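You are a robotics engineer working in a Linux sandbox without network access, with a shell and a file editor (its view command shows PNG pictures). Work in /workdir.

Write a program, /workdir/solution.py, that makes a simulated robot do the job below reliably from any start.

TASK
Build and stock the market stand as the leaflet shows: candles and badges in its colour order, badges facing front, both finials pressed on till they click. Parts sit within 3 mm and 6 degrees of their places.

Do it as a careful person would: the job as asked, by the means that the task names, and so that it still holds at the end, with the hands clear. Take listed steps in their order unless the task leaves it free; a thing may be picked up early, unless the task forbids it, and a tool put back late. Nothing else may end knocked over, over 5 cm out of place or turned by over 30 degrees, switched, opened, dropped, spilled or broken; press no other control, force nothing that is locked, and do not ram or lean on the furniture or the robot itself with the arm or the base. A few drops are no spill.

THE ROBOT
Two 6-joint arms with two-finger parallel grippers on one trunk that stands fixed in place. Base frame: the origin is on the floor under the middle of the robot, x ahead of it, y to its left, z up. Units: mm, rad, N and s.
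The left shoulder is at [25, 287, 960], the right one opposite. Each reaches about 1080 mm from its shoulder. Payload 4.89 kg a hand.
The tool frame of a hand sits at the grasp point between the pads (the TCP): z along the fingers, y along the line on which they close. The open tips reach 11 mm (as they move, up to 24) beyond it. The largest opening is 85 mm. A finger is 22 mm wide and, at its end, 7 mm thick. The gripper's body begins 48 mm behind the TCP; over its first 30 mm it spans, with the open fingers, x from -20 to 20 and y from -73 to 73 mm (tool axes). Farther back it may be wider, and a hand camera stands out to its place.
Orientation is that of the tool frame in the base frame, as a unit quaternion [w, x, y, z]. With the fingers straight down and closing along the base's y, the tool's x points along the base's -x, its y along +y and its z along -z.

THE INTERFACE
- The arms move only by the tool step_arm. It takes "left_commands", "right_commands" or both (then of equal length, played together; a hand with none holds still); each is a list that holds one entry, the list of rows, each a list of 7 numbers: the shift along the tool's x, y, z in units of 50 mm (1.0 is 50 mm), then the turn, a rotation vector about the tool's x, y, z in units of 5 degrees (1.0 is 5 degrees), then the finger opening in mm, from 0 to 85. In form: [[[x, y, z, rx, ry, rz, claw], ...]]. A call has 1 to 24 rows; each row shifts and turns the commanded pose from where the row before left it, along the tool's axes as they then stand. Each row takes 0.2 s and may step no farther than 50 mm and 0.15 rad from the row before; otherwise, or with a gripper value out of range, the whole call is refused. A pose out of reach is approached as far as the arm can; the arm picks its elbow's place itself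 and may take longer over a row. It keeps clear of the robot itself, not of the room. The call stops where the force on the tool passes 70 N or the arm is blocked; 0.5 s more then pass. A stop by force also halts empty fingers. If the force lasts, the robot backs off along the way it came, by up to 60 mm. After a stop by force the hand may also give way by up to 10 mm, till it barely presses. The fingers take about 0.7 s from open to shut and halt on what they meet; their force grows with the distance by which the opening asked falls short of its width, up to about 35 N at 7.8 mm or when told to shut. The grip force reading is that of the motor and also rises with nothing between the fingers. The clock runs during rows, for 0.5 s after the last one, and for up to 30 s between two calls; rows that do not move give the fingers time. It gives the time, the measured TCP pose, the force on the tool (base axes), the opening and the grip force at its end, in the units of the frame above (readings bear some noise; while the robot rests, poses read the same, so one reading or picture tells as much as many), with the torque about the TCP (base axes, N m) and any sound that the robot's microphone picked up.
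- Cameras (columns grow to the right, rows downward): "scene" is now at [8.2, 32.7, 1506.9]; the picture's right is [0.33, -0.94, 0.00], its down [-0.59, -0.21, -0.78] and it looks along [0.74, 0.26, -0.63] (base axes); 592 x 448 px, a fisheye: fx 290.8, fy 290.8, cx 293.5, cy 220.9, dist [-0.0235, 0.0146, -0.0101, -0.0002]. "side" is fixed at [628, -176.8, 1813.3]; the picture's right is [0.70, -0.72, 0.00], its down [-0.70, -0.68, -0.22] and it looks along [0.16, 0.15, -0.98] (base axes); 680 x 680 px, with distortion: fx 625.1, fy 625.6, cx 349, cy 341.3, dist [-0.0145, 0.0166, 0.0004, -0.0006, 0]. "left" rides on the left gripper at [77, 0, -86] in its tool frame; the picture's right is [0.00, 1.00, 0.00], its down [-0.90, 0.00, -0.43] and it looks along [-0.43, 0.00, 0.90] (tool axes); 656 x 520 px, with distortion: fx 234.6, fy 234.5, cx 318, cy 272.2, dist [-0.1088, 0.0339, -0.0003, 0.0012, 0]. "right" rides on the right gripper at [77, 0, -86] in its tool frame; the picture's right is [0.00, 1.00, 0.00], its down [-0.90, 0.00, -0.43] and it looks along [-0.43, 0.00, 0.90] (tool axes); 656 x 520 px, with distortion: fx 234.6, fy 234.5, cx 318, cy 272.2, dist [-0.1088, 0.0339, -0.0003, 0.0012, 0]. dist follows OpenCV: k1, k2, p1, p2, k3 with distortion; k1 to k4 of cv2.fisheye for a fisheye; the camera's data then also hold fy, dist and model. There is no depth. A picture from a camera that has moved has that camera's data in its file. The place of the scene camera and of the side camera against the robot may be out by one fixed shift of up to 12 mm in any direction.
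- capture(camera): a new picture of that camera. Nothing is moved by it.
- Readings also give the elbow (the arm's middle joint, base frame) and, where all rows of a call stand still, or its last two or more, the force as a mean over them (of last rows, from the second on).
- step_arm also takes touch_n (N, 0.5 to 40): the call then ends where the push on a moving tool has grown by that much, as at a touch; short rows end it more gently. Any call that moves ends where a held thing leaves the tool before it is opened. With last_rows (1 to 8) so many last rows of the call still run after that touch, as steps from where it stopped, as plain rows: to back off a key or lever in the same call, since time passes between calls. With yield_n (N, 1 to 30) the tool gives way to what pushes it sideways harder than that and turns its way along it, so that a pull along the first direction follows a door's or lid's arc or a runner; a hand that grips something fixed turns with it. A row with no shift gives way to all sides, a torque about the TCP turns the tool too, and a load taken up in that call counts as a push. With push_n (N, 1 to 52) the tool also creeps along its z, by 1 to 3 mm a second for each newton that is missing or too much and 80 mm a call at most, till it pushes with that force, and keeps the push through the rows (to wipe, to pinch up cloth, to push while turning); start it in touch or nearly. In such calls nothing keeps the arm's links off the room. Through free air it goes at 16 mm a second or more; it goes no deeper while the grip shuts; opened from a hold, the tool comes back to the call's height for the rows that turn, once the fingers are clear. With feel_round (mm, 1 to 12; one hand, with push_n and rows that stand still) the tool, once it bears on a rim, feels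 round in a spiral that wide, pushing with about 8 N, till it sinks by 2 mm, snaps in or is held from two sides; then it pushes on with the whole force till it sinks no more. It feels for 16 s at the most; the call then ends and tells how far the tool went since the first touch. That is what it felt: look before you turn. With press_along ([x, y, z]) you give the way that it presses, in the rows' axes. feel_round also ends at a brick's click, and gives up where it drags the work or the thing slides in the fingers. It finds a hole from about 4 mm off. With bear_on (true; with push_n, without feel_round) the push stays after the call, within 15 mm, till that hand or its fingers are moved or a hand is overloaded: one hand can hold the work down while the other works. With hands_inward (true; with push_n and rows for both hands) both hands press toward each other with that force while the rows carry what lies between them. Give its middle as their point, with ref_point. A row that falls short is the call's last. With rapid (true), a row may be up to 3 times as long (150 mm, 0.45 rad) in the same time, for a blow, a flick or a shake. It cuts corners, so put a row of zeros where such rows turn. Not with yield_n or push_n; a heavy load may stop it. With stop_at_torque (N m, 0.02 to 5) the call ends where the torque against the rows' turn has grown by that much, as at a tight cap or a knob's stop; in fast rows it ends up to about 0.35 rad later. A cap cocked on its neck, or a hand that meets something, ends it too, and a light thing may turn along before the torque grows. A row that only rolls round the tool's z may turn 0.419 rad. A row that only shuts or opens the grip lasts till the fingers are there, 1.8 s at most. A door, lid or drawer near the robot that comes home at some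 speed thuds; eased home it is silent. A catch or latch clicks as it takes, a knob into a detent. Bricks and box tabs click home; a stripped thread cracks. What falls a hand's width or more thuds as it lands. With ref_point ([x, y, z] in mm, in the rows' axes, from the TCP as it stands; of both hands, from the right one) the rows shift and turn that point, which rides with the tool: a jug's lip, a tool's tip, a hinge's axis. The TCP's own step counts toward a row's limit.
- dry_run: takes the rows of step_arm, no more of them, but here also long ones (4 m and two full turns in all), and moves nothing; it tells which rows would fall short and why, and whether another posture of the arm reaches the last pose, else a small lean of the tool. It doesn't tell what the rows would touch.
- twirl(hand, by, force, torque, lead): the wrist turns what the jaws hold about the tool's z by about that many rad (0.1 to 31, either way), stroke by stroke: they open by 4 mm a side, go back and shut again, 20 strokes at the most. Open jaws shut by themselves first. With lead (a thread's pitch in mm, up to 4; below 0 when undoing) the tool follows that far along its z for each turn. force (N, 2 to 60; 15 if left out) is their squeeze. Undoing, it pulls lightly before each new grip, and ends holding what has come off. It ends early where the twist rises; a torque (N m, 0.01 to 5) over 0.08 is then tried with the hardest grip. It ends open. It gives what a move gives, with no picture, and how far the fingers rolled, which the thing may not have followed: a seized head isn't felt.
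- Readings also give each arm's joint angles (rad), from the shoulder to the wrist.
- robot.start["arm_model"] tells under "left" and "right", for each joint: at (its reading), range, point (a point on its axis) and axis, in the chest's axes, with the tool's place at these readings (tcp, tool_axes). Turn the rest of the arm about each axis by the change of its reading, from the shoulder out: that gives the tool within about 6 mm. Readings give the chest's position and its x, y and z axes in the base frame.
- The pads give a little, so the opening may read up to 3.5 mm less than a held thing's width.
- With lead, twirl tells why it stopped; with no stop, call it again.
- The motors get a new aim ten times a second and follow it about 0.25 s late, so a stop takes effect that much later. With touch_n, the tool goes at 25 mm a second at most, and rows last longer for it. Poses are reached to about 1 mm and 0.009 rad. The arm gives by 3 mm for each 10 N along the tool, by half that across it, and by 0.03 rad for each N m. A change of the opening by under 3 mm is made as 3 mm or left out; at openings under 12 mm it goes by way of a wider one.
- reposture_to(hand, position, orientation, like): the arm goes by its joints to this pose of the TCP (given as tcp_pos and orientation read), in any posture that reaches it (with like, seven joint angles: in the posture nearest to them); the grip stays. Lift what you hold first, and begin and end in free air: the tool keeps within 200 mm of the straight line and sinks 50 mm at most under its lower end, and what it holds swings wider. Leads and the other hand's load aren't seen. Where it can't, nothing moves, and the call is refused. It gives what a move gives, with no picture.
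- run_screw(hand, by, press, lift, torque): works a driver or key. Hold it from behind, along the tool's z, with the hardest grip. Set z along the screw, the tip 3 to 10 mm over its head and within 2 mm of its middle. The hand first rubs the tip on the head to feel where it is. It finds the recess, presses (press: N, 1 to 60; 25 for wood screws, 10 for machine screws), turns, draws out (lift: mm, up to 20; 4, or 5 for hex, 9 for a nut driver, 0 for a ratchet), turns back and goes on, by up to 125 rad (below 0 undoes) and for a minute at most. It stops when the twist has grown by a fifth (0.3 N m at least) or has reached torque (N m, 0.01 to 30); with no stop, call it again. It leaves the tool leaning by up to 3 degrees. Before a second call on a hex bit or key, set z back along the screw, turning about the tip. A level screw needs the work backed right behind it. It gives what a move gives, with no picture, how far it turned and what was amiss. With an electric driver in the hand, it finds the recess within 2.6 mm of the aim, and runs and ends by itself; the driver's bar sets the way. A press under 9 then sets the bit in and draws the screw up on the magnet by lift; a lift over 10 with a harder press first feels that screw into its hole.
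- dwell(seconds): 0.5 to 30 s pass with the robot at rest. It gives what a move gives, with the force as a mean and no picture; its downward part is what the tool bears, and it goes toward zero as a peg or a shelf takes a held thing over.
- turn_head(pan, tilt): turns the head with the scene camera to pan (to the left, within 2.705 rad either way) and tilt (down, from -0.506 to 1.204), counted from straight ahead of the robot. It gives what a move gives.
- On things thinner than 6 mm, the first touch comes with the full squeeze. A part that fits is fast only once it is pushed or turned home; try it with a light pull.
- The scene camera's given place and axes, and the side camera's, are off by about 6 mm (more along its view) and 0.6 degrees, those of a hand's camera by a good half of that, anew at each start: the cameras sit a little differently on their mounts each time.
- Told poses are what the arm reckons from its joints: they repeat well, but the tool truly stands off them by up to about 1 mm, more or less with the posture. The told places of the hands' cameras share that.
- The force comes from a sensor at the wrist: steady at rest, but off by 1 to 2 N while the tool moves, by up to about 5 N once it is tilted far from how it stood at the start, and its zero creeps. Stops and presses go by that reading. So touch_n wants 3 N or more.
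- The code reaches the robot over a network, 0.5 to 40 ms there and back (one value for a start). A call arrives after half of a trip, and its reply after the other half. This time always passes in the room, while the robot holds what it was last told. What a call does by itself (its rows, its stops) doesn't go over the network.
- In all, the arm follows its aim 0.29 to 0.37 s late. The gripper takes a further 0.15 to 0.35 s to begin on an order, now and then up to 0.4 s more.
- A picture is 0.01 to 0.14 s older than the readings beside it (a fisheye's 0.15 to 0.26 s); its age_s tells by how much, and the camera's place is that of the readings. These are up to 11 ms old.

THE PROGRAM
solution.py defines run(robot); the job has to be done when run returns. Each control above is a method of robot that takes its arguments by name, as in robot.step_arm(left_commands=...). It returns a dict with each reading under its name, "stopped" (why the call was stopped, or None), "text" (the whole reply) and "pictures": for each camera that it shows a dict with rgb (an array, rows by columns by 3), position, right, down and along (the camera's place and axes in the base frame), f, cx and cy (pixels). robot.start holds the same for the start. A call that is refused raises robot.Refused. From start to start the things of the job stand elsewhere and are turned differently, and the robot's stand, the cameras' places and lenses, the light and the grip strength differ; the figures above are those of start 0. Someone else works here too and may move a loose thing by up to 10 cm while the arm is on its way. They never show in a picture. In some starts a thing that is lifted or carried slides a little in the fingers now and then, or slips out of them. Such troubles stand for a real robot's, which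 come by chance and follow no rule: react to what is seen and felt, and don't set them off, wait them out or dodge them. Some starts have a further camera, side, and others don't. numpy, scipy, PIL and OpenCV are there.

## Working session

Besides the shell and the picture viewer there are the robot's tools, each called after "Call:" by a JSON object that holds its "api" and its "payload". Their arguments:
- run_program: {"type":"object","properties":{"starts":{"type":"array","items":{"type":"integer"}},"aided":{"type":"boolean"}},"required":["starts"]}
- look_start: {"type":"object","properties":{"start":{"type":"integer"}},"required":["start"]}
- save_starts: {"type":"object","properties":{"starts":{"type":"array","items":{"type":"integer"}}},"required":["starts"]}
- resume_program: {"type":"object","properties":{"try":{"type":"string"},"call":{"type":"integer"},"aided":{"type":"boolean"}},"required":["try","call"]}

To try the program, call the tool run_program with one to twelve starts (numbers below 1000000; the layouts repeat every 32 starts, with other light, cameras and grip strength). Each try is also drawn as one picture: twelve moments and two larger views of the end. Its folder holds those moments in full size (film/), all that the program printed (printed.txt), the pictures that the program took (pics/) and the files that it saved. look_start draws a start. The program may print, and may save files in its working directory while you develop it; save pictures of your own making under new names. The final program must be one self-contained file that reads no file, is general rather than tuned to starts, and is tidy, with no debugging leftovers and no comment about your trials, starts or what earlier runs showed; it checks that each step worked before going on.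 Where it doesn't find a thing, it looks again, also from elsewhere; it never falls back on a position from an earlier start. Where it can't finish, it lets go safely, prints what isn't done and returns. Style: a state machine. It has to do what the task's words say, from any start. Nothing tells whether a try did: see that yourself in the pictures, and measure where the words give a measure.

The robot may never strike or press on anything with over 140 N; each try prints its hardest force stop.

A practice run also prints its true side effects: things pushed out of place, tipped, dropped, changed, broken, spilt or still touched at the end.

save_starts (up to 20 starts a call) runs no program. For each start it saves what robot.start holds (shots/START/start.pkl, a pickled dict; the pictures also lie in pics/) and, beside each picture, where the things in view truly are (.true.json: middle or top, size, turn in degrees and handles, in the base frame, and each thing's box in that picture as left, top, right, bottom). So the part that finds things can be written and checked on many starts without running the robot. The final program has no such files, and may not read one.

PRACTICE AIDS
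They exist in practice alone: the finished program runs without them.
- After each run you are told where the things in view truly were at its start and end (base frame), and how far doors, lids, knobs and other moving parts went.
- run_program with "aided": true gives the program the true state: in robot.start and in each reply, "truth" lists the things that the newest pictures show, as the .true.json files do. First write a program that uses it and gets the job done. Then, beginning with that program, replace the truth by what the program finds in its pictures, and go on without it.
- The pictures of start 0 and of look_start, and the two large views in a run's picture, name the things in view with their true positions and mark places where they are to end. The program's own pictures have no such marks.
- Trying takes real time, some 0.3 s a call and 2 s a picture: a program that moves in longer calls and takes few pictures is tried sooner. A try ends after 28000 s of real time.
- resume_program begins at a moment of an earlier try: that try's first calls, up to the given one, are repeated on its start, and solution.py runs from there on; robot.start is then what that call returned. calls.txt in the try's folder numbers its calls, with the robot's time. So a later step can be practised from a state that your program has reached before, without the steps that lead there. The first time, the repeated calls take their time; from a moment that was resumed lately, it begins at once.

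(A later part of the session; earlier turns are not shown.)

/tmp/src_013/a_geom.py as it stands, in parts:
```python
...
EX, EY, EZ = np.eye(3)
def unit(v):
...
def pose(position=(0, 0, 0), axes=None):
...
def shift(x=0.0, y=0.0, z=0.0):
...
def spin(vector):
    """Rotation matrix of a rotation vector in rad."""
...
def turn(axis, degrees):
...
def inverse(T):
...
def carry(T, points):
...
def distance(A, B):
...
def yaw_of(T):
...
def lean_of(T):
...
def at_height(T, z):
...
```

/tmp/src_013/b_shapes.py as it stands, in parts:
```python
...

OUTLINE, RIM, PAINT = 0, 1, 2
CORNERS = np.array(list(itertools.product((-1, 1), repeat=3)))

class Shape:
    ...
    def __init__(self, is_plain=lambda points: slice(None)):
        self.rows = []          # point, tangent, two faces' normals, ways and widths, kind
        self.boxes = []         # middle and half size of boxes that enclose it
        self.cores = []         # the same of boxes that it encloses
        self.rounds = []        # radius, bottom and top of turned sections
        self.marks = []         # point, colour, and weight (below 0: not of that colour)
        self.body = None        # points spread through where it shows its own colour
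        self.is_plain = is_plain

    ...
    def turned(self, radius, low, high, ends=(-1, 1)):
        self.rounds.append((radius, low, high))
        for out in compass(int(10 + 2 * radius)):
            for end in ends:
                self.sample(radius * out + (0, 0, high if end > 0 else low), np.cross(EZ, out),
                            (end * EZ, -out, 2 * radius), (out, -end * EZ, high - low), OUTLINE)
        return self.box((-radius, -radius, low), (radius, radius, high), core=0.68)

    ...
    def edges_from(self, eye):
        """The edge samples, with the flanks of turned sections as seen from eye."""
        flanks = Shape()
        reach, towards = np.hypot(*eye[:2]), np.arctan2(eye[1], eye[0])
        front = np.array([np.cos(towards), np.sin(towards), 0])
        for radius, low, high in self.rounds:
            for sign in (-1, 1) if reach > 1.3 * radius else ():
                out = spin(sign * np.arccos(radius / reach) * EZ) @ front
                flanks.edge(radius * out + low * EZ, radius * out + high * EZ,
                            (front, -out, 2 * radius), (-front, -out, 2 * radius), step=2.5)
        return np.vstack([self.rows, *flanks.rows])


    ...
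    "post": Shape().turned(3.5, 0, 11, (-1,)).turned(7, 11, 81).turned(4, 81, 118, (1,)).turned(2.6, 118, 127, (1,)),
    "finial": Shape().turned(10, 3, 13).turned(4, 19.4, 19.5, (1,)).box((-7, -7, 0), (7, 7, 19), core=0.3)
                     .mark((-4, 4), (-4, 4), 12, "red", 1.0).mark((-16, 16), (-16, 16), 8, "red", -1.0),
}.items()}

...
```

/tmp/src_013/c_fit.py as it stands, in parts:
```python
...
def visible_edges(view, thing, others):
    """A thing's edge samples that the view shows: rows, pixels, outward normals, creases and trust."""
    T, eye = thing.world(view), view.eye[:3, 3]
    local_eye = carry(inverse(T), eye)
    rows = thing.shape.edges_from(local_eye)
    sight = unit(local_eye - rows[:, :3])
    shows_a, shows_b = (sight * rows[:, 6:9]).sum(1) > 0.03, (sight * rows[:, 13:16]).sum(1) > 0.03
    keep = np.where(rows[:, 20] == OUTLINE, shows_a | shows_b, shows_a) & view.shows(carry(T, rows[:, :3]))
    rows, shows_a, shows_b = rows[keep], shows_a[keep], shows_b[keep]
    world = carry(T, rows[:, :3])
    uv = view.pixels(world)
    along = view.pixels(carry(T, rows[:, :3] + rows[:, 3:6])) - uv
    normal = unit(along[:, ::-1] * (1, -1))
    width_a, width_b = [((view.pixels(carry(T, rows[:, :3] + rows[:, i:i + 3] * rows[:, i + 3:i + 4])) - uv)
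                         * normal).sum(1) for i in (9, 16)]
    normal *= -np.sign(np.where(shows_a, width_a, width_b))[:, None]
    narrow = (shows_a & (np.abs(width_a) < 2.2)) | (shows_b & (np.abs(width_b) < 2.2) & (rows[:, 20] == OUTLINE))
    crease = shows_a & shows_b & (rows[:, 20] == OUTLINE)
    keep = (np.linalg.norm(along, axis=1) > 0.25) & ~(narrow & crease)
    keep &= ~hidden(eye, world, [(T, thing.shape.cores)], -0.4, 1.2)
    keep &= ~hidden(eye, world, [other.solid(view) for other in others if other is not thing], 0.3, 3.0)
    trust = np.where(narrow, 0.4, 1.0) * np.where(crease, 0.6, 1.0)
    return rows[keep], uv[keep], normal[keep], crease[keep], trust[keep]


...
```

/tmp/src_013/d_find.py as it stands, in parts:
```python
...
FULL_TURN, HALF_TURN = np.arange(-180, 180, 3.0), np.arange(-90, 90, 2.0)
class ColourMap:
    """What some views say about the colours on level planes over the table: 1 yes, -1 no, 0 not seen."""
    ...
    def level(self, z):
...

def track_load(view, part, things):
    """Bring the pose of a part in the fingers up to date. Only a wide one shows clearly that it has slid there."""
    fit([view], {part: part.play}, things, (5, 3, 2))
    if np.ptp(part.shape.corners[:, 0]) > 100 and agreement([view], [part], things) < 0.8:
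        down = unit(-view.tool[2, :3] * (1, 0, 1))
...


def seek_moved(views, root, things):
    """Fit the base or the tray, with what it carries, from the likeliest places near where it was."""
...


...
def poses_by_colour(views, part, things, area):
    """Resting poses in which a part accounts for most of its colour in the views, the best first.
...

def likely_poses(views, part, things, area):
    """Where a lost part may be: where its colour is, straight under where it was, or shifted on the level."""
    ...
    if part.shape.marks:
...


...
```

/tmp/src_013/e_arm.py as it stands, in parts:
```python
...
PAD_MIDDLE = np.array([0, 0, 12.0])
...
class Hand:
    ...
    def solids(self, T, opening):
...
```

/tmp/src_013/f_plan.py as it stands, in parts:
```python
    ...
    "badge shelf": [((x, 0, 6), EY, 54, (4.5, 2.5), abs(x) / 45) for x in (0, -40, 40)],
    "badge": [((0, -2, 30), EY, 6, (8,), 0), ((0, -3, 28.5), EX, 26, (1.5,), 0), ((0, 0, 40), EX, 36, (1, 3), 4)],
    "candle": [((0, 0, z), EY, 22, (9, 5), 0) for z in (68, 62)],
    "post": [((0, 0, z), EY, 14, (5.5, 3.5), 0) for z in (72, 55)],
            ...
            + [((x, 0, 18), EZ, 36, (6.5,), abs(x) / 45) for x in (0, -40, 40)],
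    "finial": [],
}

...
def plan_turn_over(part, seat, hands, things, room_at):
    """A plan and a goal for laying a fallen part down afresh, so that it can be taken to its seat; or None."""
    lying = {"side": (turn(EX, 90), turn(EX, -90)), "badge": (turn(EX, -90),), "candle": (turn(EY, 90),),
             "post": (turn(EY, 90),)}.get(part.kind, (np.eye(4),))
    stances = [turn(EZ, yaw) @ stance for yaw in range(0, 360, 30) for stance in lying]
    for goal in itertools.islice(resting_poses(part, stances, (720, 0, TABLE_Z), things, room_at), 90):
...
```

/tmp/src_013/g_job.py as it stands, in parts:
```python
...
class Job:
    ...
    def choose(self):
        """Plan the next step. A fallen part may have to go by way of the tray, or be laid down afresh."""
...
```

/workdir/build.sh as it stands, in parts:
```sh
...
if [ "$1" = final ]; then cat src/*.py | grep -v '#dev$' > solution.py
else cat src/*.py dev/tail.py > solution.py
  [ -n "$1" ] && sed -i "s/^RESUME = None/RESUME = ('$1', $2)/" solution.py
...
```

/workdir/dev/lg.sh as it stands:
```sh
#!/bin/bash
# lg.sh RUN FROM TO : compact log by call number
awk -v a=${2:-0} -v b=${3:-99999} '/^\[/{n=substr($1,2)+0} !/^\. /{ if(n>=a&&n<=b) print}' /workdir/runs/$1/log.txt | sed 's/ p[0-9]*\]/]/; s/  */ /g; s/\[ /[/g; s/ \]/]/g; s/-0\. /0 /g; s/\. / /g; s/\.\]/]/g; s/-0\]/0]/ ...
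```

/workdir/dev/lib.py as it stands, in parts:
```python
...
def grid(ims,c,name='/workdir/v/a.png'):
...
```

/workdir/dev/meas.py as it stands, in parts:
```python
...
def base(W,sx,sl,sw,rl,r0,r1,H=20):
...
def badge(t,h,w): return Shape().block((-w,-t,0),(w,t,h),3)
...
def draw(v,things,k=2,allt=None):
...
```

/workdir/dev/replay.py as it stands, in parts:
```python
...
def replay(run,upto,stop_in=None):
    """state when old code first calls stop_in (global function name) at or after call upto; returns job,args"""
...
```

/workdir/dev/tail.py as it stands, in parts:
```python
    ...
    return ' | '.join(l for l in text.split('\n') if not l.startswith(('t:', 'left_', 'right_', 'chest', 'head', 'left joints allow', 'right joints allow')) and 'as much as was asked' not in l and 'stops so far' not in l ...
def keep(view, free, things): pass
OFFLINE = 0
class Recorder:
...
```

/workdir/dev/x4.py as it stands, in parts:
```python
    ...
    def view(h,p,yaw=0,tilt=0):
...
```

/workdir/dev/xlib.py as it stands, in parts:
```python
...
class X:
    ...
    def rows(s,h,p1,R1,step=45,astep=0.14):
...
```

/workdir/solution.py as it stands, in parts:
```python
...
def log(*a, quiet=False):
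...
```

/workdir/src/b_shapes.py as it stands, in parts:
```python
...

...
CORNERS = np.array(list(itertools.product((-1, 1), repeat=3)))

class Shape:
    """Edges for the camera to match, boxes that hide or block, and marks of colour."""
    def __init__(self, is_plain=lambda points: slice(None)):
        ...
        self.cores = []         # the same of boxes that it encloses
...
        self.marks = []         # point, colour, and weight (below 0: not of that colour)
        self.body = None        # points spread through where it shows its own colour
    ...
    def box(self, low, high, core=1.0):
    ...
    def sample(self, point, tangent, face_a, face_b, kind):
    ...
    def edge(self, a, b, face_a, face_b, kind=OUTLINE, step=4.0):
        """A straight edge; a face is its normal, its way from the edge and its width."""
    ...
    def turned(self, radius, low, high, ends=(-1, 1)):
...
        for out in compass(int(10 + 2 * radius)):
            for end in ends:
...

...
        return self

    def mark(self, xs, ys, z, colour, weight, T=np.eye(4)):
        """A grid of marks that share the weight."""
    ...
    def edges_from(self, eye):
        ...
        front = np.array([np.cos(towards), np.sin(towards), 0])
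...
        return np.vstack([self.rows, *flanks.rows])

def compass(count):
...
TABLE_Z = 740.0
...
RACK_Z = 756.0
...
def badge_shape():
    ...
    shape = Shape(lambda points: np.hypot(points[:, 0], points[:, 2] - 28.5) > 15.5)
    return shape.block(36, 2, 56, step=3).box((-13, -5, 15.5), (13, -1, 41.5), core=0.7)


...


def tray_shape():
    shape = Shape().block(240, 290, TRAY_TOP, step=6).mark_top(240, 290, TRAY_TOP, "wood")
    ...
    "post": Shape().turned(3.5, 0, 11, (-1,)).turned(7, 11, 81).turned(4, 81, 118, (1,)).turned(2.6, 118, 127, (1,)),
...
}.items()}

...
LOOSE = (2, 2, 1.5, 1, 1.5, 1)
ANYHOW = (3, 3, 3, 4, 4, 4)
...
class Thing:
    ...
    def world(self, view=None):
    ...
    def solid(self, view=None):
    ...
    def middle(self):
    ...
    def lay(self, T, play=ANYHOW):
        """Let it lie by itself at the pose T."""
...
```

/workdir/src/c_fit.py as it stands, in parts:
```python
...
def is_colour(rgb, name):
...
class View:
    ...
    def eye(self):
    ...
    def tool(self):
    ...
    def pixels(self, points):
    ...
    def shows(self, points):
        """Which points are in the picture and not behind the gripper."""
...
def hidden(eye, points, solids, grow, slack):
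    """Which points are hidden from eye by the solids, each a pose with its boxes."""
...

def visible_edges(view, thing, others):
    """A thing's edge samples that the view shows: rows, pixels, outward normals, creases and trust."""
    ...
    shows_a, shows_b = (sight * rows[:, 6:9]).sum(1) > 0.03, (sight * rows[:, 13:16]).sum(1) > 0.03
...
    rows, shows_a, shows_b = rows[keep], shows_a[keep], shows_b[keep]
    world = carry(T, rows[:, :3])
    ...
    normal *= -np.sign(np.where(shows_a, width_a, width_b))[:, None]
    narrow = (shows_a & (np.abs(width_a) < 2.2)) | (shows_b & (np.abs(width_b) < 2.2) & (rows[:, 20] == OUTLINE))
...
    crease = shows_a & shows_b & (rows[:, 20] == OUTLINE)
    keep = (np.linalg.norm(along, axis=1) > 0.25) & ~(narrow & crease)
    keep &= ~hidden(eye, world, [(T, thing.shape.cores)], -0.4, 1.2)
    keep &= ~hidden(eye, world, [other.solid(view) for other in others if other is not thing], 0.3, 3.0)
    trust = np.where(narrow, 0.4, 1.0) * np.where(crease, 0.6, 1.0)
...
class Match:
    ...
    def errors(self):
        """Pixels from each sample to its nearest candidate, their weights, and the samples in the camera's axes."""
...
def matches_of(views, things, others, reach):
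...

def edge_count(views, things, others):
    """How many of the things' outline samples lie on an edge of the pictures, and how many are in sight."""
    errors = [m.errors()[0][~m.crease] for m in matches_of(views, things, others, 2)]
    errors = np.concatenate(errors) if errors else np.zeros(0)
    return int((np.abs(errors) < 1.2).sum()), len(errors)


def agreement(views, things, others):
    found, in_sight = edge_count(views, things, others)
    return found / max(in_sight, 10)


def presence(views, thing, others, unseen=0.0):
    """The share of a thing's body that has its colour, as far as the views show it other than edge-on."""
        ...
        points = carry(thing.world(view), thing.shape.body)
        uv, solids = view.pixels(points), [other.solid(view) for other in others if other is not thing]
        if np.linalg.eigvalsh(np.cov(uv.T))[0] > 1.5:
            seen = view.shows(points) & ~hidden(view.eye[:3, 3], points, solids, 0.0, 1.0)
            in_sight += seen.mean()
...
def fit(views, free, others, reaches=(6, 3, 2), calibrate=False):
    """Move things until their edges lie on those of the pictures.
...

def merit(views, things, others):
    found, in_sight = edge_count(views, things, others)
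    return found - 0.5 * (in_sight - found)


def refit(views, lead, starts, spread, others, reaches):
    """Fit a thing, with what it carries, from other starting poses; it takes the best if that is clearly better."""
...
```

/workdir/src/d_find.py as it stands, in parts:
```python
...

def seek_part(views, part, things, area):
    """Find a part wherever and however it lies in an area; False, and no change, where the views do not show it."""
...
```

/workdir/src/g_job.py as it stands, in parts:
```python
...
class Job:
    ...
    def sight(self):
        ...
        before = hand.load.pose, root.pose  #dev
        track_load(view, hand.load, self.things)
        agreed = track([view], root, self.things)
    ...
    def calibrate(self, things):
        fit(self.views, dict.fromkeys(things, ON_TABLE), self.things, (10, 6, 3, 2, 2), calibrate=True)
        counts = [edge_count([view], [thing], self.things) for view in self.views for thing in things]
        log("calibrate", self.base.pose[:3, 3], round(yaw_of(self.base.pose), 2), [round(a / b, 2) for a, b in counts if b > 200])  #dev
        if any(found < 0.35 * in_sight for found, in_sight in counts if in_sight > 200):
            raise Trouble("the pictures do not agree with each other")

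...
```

```bash
cd /workdir && diff -r src /tmp/src_013 && echo same && python - <<'EOF'
import re
p='src/b_shapes.py'; s=open(p).read()
s=s.replace('''OUTLINE, RIM, PAINT = 0, 1, 2
''','''OUTLINE, BEND, RIM, PAINT = range(4)      # kinds of edge; a bend is too blunt to show except in outline
''')
s=s.replace('''        self.rounds = []        # radius, bottom and top of turned sections
''','''        self.rounds = []        # radius and height at both ends of turned sections
''')
s=s.replace('''        self.rounds.append((radius, low, high))
''','''        self.rounds.append(((radius, low), (radius, high)))
''')
s=s.replace('''    def mark(self, xs, ys, z, colour, weight, T=np.eye(4)):''','''    def lathe(self, profile):
        """A turned solid, from the radii and heights of its profile between the middles of foot and top."""
        self.rounds += zip(profile[1:-2], profile[2:-1])
        for out in compass(30):
            points, along = [radius * out + z * EZ for radius, z in profile], np.cross(EZ, out)
            for corner, *ends in zip(points[1:], points, points[2:]):
                faces = [(sign * np.cross(along, unit(end - corner)), unit(end - corner), np.linalg.norm(end - corner))
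                         for sign, end in zip((-1, 1), ends)]
                self.sample(corner, along, *faces, BEND)
        return self

    def mark(self, xs, ys, z, colour, weight, T=np.eye(4)):''')
s=s.replace('''        for radius, low, high in self.rounds:
            for sign in (-1, 1) if reach > 1.3 * radius else ():
                out = spin(sign * np.arccos(radius / reach) * EZ) @ front
                flanks.edge(radius * out + low * EZ, radius * out + high * EZ,
                            (front, -out, 2 * radius), (-front, -out, 2 * radius), step=2.5)
''','''        for (r0, z0), (r1, z1) in self.rounds:
            grazing = (r0 + (r1 - r0) * (eye[2] - z0) / (z1 - z0)) / max(reach, 1e-6)
            for sign in (-1, 1) if abs(grazing) < 0.85 else ():
                out = spin(sign * np.arccos(grazing) * EZ) @ front
                sight = unit(eye - r0 * out - z0 * EZ)
                flanks.edge(r0 * out + z0 * EZ, r1 * out + z1 * EZ,
                            (sight, -out, r0 + r1), (-sight, -out, r0 + r1), step=2.5)
''')
s=s.replace('''    "finial": Shape().turned(10, 3, 13).turned(4, 19.4, 19.5, (1,)).box((-7, -7, 0), (7, 7, 19), core=0.3)
                     .mark((-4, 4), (-4, 4), 12, "red", 1.0).mark((-16, 16), (-16, 16), 8, "red", -1.0),
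''','''    "finial": finial_shape(),
''')
s=s.replace('''def tray_shape():''','''def finial_shape():
    shape = Shape().lathe([(0, 0), (7.5, 0), (10, 3), (10, 13), (4, 19.5), (0, 19.5)])
    shape.box((-10, -10, 3), (10, 10, 13), core=0.68).box((-7, -7, 0), (7, 7, 19.5), core=0.3)
    return shape.mark((-4, 4), (-4, 4), 12, "red", 1.0).mark((-16, 16), (-16, 16), 8, "red", -1.0)


def tray_shape():''')
open(p,'w').write(s)
p='src/c_fit.py'; s=open(p).read()
s=s.replace('''    keep = np.where(rows[:, 20] == OUTLINE, shows_a | shows_b, shows_a) & view.shows(carry(T, rows[:, :3]))
''','''    keep = np.choose(rows[:, 20].astype(int), [shows_a | shows_b, shows_a ^ shows_b, shows_a, shows_a])
    keep &= view.shows(carry(T, rows[:, :3]))
''')
s=s.replace('''    narrow = (shows_a & (np.abs(width_a) < 2.2)) | (shows_b & (np.abs(width_b) < 2.2) & (rows[:, 20] == OUTLINE))
''','''    narrow = (shows_a & (np.abs(width_a) < 2.2)) | (shows_b & (np.abs(width_b) < 2.2) & (rows[:, 20] == OUTLINE))
    narrow &= rows[:, 20] != BEND
''')
open(p,'w').write(s)
EOF
cat > /tmp/t6.py <<'EOF'
exec(open('/workdir/dev/replay.py').read()); OFFLINE=0
# fit the finial's profile on real views
data=[]
for run,c,ax in (('013_start132',650,(1,0,0)),('013_start133',783,(0,0,1))):
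    hands,things,views,part=replay(run,c,'seek_part'); data.append((things,views,part,ax))
ims=[]
for things,views,part,ax in data:
    m=part.middle(); res=[]
    for z in [np.array(a,float) for a in itertools.product((-1,0,1),repeat=3) if any(a)]:
        R=Rotation.align_vectors([unit(z)],[EZ])[0].as_matrix()
        part.lay(pose(m,R)@pose(-part.shape.middle))
        for v in views: v.wobble=np.zeros(6)
        fit(views,{part:(4,4,4,20,20,.1)},things,(8,5,3,2))
        e=np.concatenate([x.errors()[0] for x in matches_of(views,[part],things,2)])
        res.append((np.maximum(1-(e/1.2)**2,-.5).sum(),len(e),part.pose,[v.wobble for v in views]))
    res.sort(key=lambda r:-r[0])
    for r in res[:26:3]: print(round(r[0]),r[1],carry(r[2],part.shape.middle),r[2][:3,2])
    part.pose=res[0][2]
    for v,w in zip(views,res[0][3]): v.wobble=w
    for v in views[-4:]:
        c=v.pixels(part.middle()).astype(int); ims.append(draw(v,[part],8,things)[max(8*c[1]-200,0):,max(8*c[0]-200,0):][:400,:400])
grid([cv2.resize(i,(400,400)) for i in ims],4)
EOF
python /tmp/t6.py
```

```text
same
209 245 [ 776.5 -183.   751.3] [1. 0. 0.]
152 227 [ 774.8 -182.4  751.4] [-0.6  0.7 -0.5]
132 224 [ 776.3 -183.2  752.4] [-0.   1.  -0.1]
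126 208 [ 776.6 -183.1  750.6] [ 0.7  0.  -0.7]
125 194 [ 776.1 -183.4  749.6] [ 0.   0.1 -1. ]
121 202 [ 775.9 -183.8  753.6] [ 0.  -0.4  0.9]
117 203 [ 775.8 -182.5  750.5] [-0.   0.4 -0.9]
106 201 [ 775.9 -183.6  753.8] [ 0.3 -0.2  0.9]
88 218 [ 776.8 -184.2  751.1] [ 0.6 -0.6 -0.5]
230 262 [ 874.4 -460.6  764.6] [0.2 0.6 0.8]
197 260 [ 874.1 -462.6  763.2] [-0.2 -0.8  0.6]
189 262 [ 873.4 -462.4  762.6] [-0.3 -0.5 -0.8]
185 250 [ 874.3 -460.6  763. ] [ 0.2  0.7 -0.7]
170 246 [ 874.9 -460.7  762.4] [ 0.5  0.5 -0.7]
163 276 [ 873.8 -462.   761.4] [-1.  0. -0.]
156 235 [ 873.1 -461.8  763.7] [-0.7 -0.1  0.7]
149 272 [ 873.9 -460.8  762.4] [-0.7  0.6 -0.3]
137 233 [ 874.9 -462.4  762.1] [ 0.4 -0.5 -0.7]
```

View /workdir/v/a.png

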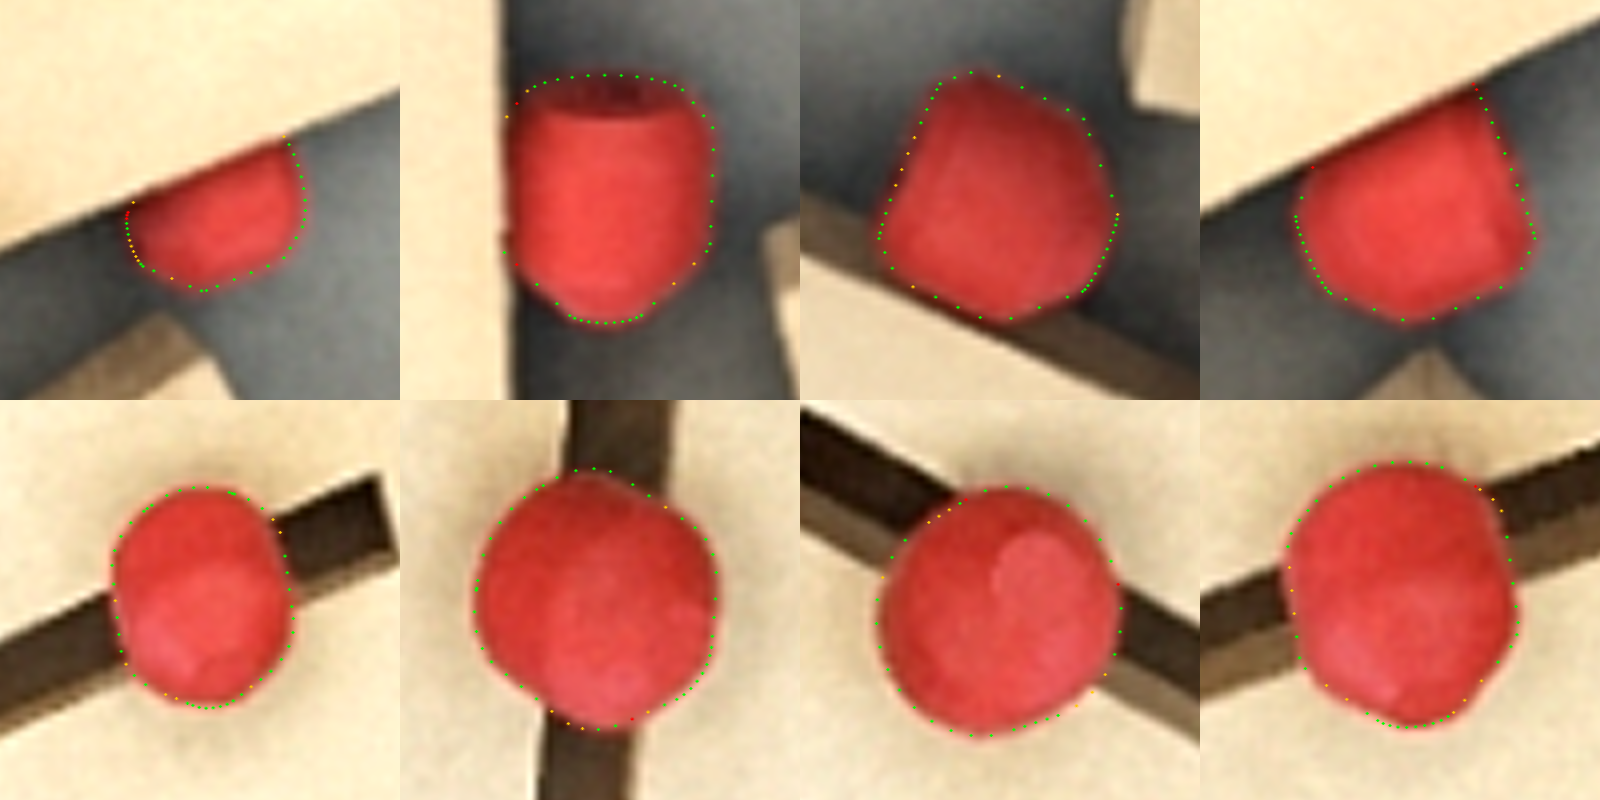

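```bash
cd /workdir && python dev/ov.py 013_start133 655 688 727 801
```

```text
(no output)
```

View /workdir/v/a.png

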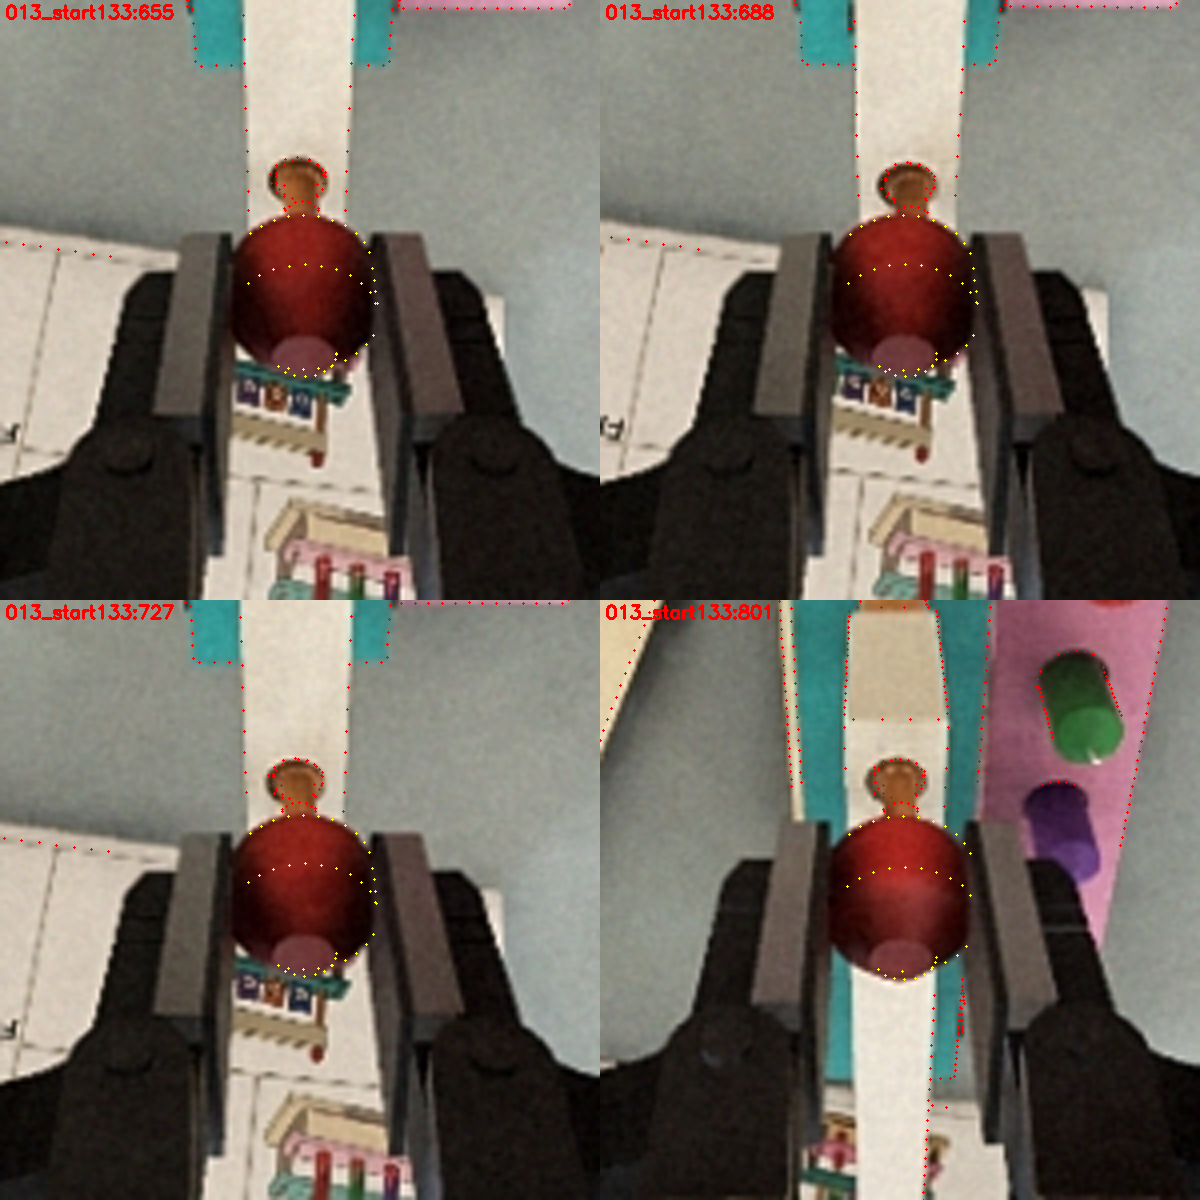

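```bash
cd /workdir && grep -l feel_round runs/*/solution.py | head; grep -l feel_round dev/*.py; grep -h -i "feel\|spiral" runs/00*/printed.txt runs/00*/log.txt 2>/dev/null | cut -c1-260 | head -20; python - <<'EOF'
import glob,re,collections
n=collections.defaultdict(list)
for f in sorted(glob.glob('/workdir/runs/01[13]_*/log.txt')):
    cur=None
    for l in open(f):
        if '==' in l:
            cur=l.split('==')[1].split(); cur=cur[2] if cur[2]=='shelf' else cur[1]; n[cur].append(0)
        if ' sink 9 ' in l and not l.startswith('.') and cur: n[cur][-1]+=1
for k,v in n.items(): print(k,sorted(collections.Counter(v).items()))
EOF
```

```text
runs/008_start0/solution.py
runs/008_start17/solution.py
runs/008_start26/solution.py
side [(0, 1), (1, 47), (10, 1)]
shelf [(0, 2), (1, 46)]
badge [(0, 7), (1, 39), (2, 18), (3, 7), (4, 2), (5, 1), (6, 1), (7, 1), (10, 1), (17, 1), (96, 1)]
candle [(1, 65), (2, 3)]
post [(1, 30), (2, 3), (4, 1)]
sign [(0, 1), (1, 6), (2, 5), (3, 1), (4, 1), (8, 1), (15, 1), (20, 1), (22, 1)]
finial [(0, 7), (1, 31), (2, 1), (17, 1)]
```

```bash
cd /workdir && grep -n -B6 -A8 feel_round runs/008_start0/solution.py | head -50; grep -l "felt\|feel" runs/008*/{printed,log,calls}.txt 2>/dev/null; grep -h -i "felt\|feel" runs/008*/{printed,log,calls}.txt 2>/dev/null | cut -c1-300 | head; bash dev/lg.sh 013_start134 485 545 | cut -c1-130
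```

```text
1355-            if np.hypot(*self.offset()[:2]) < 0.35:
1356-                break
1357-        if hand.rise(depth - 4 - self.offset()[2], 1.2, touch_n=4):
1358-            hand.rise(-2.5 - self.offset()[2], 2.0, touch_n=6)
1359-        log("down", self.offset(), hand.stopped, hand.force)  #dev
1360-        if self.offset()[2] > 2:
1361:            hand.press(12 if self.step.kind != "finial" else 30, feel_round=3)
1362-            log("felt", self.offset(), hand.stopped, hand.force, extra(hand.text))  #dev
1363-        if self.offset()[2] > 4:
1364-            keep(hand.look(), [self.base, self.plan.part], self.things)  #dev
1365-            raise Trouble("the part does not go in")
1366-        return self.release
1367-
1368-    def release(self):
1369-        hand, part, step = self.hand, self.plan.part, self.step
runs/008_start0/log.txt
runs/008_start17/log.txt
runs/008_start26/log.txt
[54 126s p18] felt [ 0.9 -1.7  3.8  0.   0.5  3.6] None [ 5.3 -0.4  5.6] right joints allow a turn about the tool's z of: [5.934, 0.0] | the right tool went since the first touch: [-1.5, 0.8, -1.9]
[72 178s p22] felt [ 0.8 -0.4 -0.3  0.2 -1.5  0.2] None [ 4.2 -1.2  8.6] right joints allow a turn about the tool's z of: [5.585, -0.349] | the right tool went since the first touch: [0.6, 0.7, -2.1]
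[127 301s p34] felt [ 1.4 -1.7  7.5  0.3 -0.3 -0.8] None [-4.  -0.1  9.8] right joints allow a turn about the tool's z of: [4.363, -1.745] | the right tool went since the first touch: [1.7, 0.6, -0.1]
[43 102s p15] felt [ 1.7 -0.5 -1.4  0.7 -1.7 -2.4] None [-0.9 -0.9  8.1] right joints allow a turn about the tool's z of: [4.014, -2.094] | the right tool went since the first touch: [0.8, -0.3, -3.6]
[60 139s p19] felt [-5.3 -1.   0.6 -0.1 -0.1 -1.2] stopped in row 3 (right hand): it sank and bears again, or is held from two sides; the commanded pose is now the measured one [-0.3  1.2  0.9] right joints allow a turn about the tool's z of: [4.189, -1.92] | the right tool went since the first touc
[113 252s p31] felt [-1.6 -0.   8.9  0.  -0.3 -0.4] None [ 1.1 -4.   8.8] right joints allow a turn about the tool's z of: [2.269, -3.665] | the right tool went since the first touch: [-2.3, 0.4, -0.1]
[54 119s p18] felt [-1.5  0.7  5.4  0.3  2.4  0.4] stopped in row 3 (right hand): it sank and bears again, or is held from two sides; the commanded pose is now the measured one [0.8 0.8 1.8] right joints allow a turn about the tool's z of: [2.443, -3.665] | the right tool went since the first touch:
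[488 688s] spot [0.2 4.2 1.1 -0.3 0.3 1.6] 0.76 (113, 148) 0.99
[494 696s] grasp 15.9 [0.2 0.2 -0.1] [0 -0.1 0.3]
[498 702s] sight part [3.7 0.1 -5.3 -0.1 3.1 0.1] (53, 66) root [0.1 -0.1 0] 0.69
[500 708s] sink 8 [-1.3 4.3 40.8] [0.1 0.4 6.6]
[501 708s] sight part [1.6 0.1 -3.4 0 3.5 -0.4] (58, 64) root [0.1 -0.3 -0.1] 0.88
[501 708s] gauge [4 0.1 4.6 0 -0.6 -0.1] off [2.2 4.7 46 -0.1 0.1 0.2] (48, 64)
[506 716s] sink 9 [0.7 0.7 34.5] [-0.5 0 4.1]
[509 719s] sink 9 [0 0.2 34.2] [0 0.1 3.3]
[512 722s] sink 9 [-0.3 0.4 34.5] [0.1 0.3 3]
[516 729s] sink 9 [0.1 -0.2 -0.2] [-0.2 0.4 7.9]
[520 734s] verify [0.9 -0.2 0 -0.1 -0.2 0.2] (111, 113) 0.97
[520 734s] == red finial left [0 32 0] 2.5 base
[526 742s] spot [1.1 -0.3 0 0 0 0] 0.54 (27, 50) 1.0
[529 746s] grasp 20.0 [-0.1 -0.4 0.3] [-0.4 0.1 -1.2]
[533 753s] sight part [-0.4 0 0.7 0 -0.5 0] (22, 36) root [-0.4 -0.1 -0.1] 0.8
[535 755s] sight part [0.1 0.1 -0.1 0 0 0] (23, 36) root [0.4 0.4 0] 0.81
[540 762s] sink 9 [0.3 0.1 1.5] TOUCH [-0.1 0.3 1.8]
[541 763s] sink 16 [0.2 0.1 1.3] [-0.3 0.1 11.3]
[545 767s] verify [0 0.8 1 -0.1 0.4 0] (39, 48) 1.0
```

```bash
cd /workdir && python - <<'EOF'
def edit(p,*pairs):
    s=open(p).read()
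    for a,b in pairs:
        assert s.count(a)==1,(p,a,s.count(a)); s=s.replace(a,b)
    open(p,'w').write(s)
def between(p,a,b,new):
    s=open(p).read(); i=s.index(a); j=s.index(b,i); open(p,'w').write(s[:i]+new+s[j:])
open('/workdir/dev/ed.py','w').write('''def edit(p,*pairs):
    p='/workdir/src/'+p; s=open(p).read()
    for a,b in pairs:
        assert s.count(a)==1,(p,a,s.count(a)); s=s.replace(a,b)
    open(p,'w').write(s)
def between(p,a,b,new):
    p='/workdir/src/'+p; s=open(p).read(); i=s.index(a); j=s.index(b,i) if b else len(s); open(p,'w').write(s[:i]+new+s[j:])
''')
edit('src/b_shapes.py',
 ('.box((-13, -5, 15.5), (13, -1, 41.5), core=0.7)','.box((-9, -5, 19.5), (9, -1, 37.5))'))
edit('src/c_fit.py',
 ('''def visible_edges(view, thing, others):''','''def screens(view, thing, others):
    """The solids that may hide a thing: the other things, and the other hand if that holds it."""
    hand = thing.holder
    return ([other.solid(view) for other in others if other is not thing]
            + (hand.solids(hand.tool, hand.opening) if hand and hand is not view.hand else []))


def visible_edges(view, thing, others):'''),
 ('''[other.solid(view) for other in others if other is not thing], 0.3, 3.0)''','''screens(view, thing, others), 0.3, 3.0)'''),
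 ('''        uv, solids = view.pixels(points), [other.solid(view) for other in others if other is not thing]
''','''        uv = view.pixels(points)
'''),
 ('''~hidden(view.eye[:3, 3], points, solids, 0.0, 1.0)''','''~hidden(view.eye[:3, 3], points, screens(view, thing, others), 0.0, 1.0)'''),
 ('''def edge_count(views, things, others):
    """How many of the things' outline samples lie on an edge of the pictures, and how many are in sight."""
    errors = [m.errors()[0][~m.crease] for m in matches_of(views, things, others, 2)]
    errors = np.concatenate(errors) if errors else np.zeros(0)
    return int((np.abs(errors) < 1.2).sum()), len(errors)


def agreement(views, things, others):
    found, in_sight = edge_count(views, things, others)
    return found / max(in_sight, 10)
''','''def outline_errors(views, things, others):
    """Pixels from each of the things' outline samples in sight to an edge of the pictures."""
    return np.abs([error for m in matches_of(views, things, others, 2) for error in m.errors()[0][~m.crease]])


def agreement(views, things, others):
    errors = outline_errors(views, things, others)
    return (errors < 1.2).sum() / max(len(errors), 10)


def merit(views, things, others):
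    return np.maximum(1 - (outline_errors(views, things, others) / 1.3) ** 2, -0.5).sum()
'''),
 ('''def merit(views, things, others):
    found, in_sight = edge_count(views, things, others)
    return found - 0.5 * (in_sight - found)


''',''))
between('src/d_find.py','def track_load','def seek_moved','''def track_load(views, part, things):
    """Bring the pose of a part in the fingers up to date.

    The hand's own camera sees it edge-on, so a slide shows clearly only on a wide part, or in a second view.
    """
    spread = part.play
    if len(views) > 1:
        spread = np.where(part.play > 1, 4, 1) * part.play
    fit(views, {part: spread}, things, (5, 3, 2))
    if (len(views) > 1 or np.ptp(part.shape.corners[:, 0]) > 100) and agreement(views[-1:], [part], things) < 0.8:
        down = unit(-views[0].tool[2, :3] * (1, 0, 1))
        starts = [pose(PAD_MIDDLE + slid * down) @ turn(EY, swung) @ pose(-PAD_MIDDLE) @ part.home
                  for slid in (0, 7, 14, 22, -6) for swung in (0, -7, 7, -15, 15, -26, 26)]
        refit(views, part, starts, 2 * part.play, things, (8, 4, 2))


''')
between('src/d_find.py','def likely_poses',None or '\0','') if 0 else None
s=open('src/d_find.py').read(); i=s.index('def likely_poses')
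open('src/d_find.py','w').write(s[:i]+'''def turned_over(part, T, turns):
    """A part's poses after each of the turns about its middle."""
    return [T @ pose(part.shape.middle) @ each @ pose(-part.shape.middle) for each in turns]


def likely_poses(views, part, things, area):
    """Where a lost part may be: where its colour is, straight under where it was, or shifted on the level."""
    middle, places = pose(part.shape.middle), []
    for T in poses_by_colour(views, part, things, area):
        if all(distance(T @ middle, other @ middle) > 6 or abs(T[:3, 2] @ other[:3, 2]) < 0.97 for other in places):
            places.append(T)
    flips = [np.eye(4)] + [turn(axis, 180) for axis in np.eye(3)[:1 if part.shape.rounds else 3]]
    starts = [start for T in places[:3] for start in turned_over(part, T, flips)]
    starts += [at_height(part.world(), z) for z in (TABLE_Z + 3, RACK_Z)]
    if part.shape.marks:
        colours = ColourMap(views, [thing for thing in things if thing is not part], area)
        yaws = [0] if part.shape.rounds else HALF_TURN
        starts += [T for z in (TABLE_Z, RACK_Z) for _, T in colours.places(part.shape.marks, shift(z=z), yaws, 2)]
    return starts


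def faces_rightly(views, badge):
    """Whether the views from behind a badge show its colour in its middle, and those from the front its button."""
    ring, score = carry(badge.world() @ shift(0, -2, 28.5) @ turn(EX, 90), 10.5 * np.array(compass(12))), 0.0
    for view in views:
        coloured = is_colour(view.colours(view.pixels(ring)), badge.colour)
        score += unit(view.eye[:3, 3] - ring[0]) @ badge.world()[:3, 1] * (view.shows(ring) @ (coloured - 0.5))
    return score > 0


def best_fit(views, part, starts, last, things):
    """The best pose that a loose part's fit reaches from the starts; None where the views bear out none."""
    found = []
    for start in starts:
        part.lay(start)
        for view in views:
            view.wobble = np.zeros(6)
        fit(views, {part: (4, 4, 4, 20, 20, 1) if part.kind == "finial" else ANYHOW}, things, (8, 5, 3, 2))
        # Of two poses that look alike, the likelier has turned over less and has its foot nearer to the old place.
        doubt = lean_of(inverse(last) @ part.pose) / 30 + np.hypot(*(part.pose - last)[:2, 3]) / 25
        log("  seek", part.middle(), part.pose[:3, 2], part.pose[:3, 1], edge_count(views, [part], things), round(merit(views, [part], things)), round(presence(views, part, things), 2), round(doubt, 1), quiet=True)  #dev
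        if (presence(views, part, things) > 0.55 and agreement(views, [part], things) > 0.45
                and (part.kind != "badge" or faces_rightly(views, part))):
            found.append((merit(views, [part], things) - doubt, part.pose))
    return max(found, key=lambda one: one[0])[1] if found else None


def seek_part(views, part, things, area):
    """Find a part wherever and however it lies in an area; False, and no change, where the views do not show it."""
    last = part.world()
    T = best_fit(views, part, likely_poses(views, part, things, area), last, things)
    if T is not None and part.kind == "finial":
        turns = [turn(EZ, yaw) @ turn(EY, lean) for lean in (45, 90, 135) for yaw in range(0, 360, 45)]
        T = best_fit(views, part, turned_over(part, T, [np.eye(4), turn(EY, 180)] + turns), last, things)
    if T is not None and part.shape.rounds:
        T = T @ turn(EZ, np.degrees(np.arctan2(-T[2, 1], -T[2, 0])))        # a round part gets a level y
        off_square = lean_of(T) - 90 * round(lean_of(T) / 90)
        if part.kind == "finial" and abs(off_square) < 12:
            T, = turned_over(part, T, [turn(EY, -off_square)])
    part.lay(last if T is None else T, LOOSE)
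    return T is not None


''')
edit('src/f_plan.py',
 ('''    "badge": [((0, -2, 30), EY, 6, (8,), 0), ((0, -3, 28.5), EX, 26, (1.5,), 0), ((0, 0, 40), EX, 36, (1, 3), 4)],
''','''    "badge": [((0, -2, 30), EY, 6, (8,), 0), ((0, 0, 34), EX, 36, (3.5,), 3)]
             + [((0, -3, 28.5), spin(a * EY) @ EX, 26, (1.5,), 1) for a in np.radians(range(0, 180, 30))],
'''),
 ('''    "finial": [],
''','''    "finial": [((0, 0, 8), EY, 20, (7, 4), 0), ((0, 0, 9.75), EZ, 19.5, (6, 3), 1)],
'''),
 ('''    lying = {"side": (turn(EX, 90), turn(EX, -90)), "badge": (turn(EX, -90),), "candle": (turn(EY, 90),),
             "post": (turn(EY, 90),)}.get(part.kind, (np.eye(4),))
''','''    flat, rolled = (turn(EX, -90), turn(EX, 90)), (turn(EY, 90),)
    lying = rolled if part.shape.rounds else flat if part.kind in ("side", "badge") else (np.eye(4),)
'''))
edit('src/g_job.py',
 ('''        track_load(view, hand.load, self.things)''','''        track_load([view], hand.load, self.things)'''),
 ('''        counts = [edge_count([view], [thing], self.things) for view in self.views for thing in things]
        log("calibrate", self.base.pose[:3, 3], round(yaw_of(self.base.pose), 2), [round(a / b, 2) for a, b in counts if b > 200])  #dev
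        if any(found < 0.35 * in_sight for found, in_sight in counts if in_sight > 200):
''','''        errors = [outline_errors([view], [thing], self.things) for view in self.views for thing in things]
        log("calibrate", self.base.pose[:3, 3], round(yaw_of(self.base.pose), 2), [round((e < 1.2).mean(), 2) for e in errors if len(e) > 200])  #dev
        if any(np.percentile(each, 35) > 1.2 for each in errors if len(each) > 200):
'''))
s=open('dev/tail.py').read()
s=s.replace("def keep(view, free, things): pass\n","def edge_count(*a):\n    e = outline_errors(*a); return int((e < 1.2).sum()), len(e)\n")
open('dev/tail.py','w').write(s)
EOF
./build.sh; python /tmp/t5.py 0 013_start132:640 013_start132:650 013_start133:775 013_start133:783 013_start141:270 013_start141:277
```

```text
013_start132 red finial [ 624. 1276. -616.  604.] colour [ 772.1 -181.6  754.2] [-0.8  0.1 -0.6] True [ 776.5 -182.9  751.5] 90 (109, 122) 8.2
013_start132 red finial [ 624. 1276. -612.  604.] colour [ 773.1 -184.2  758.3] [-0.5 -0.7 -0.4] True [ 776.5 -183.   751.3] 90 (231, 247) 15.3
013_start133 red finial [ 576. 1276. -640.  288.] colour [ 875.2 -463.3  764.7] [ 0.7 -0.6 -0.3] True [ 875.  -460.7  763.3] 44 (122, 126) 8.1
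013_start133 red finial [ 576. 1276. -640.  285.] colour [ 871.1 -459.9  767.4] [-0.6  0.3 -0.8] True [ 874.4 -460.5  764.3] 42 (255, 261) 15.0
013_start141 green badge [ 576. 1276. -616.  452.] colour [ 655.2 -314.2  747.4] [-0.  1.  0.] True [ 655.2 -314.9  743.4] 90 (240, 240) 3.4
013_start141 green badge [ 576. 1276. -616.  452.] colour [ 654.1 -314.5  744.2] [-0.  1. -0.] True [ 655.1 -314.9  743.7] 90 (480, 490) 6.9
```

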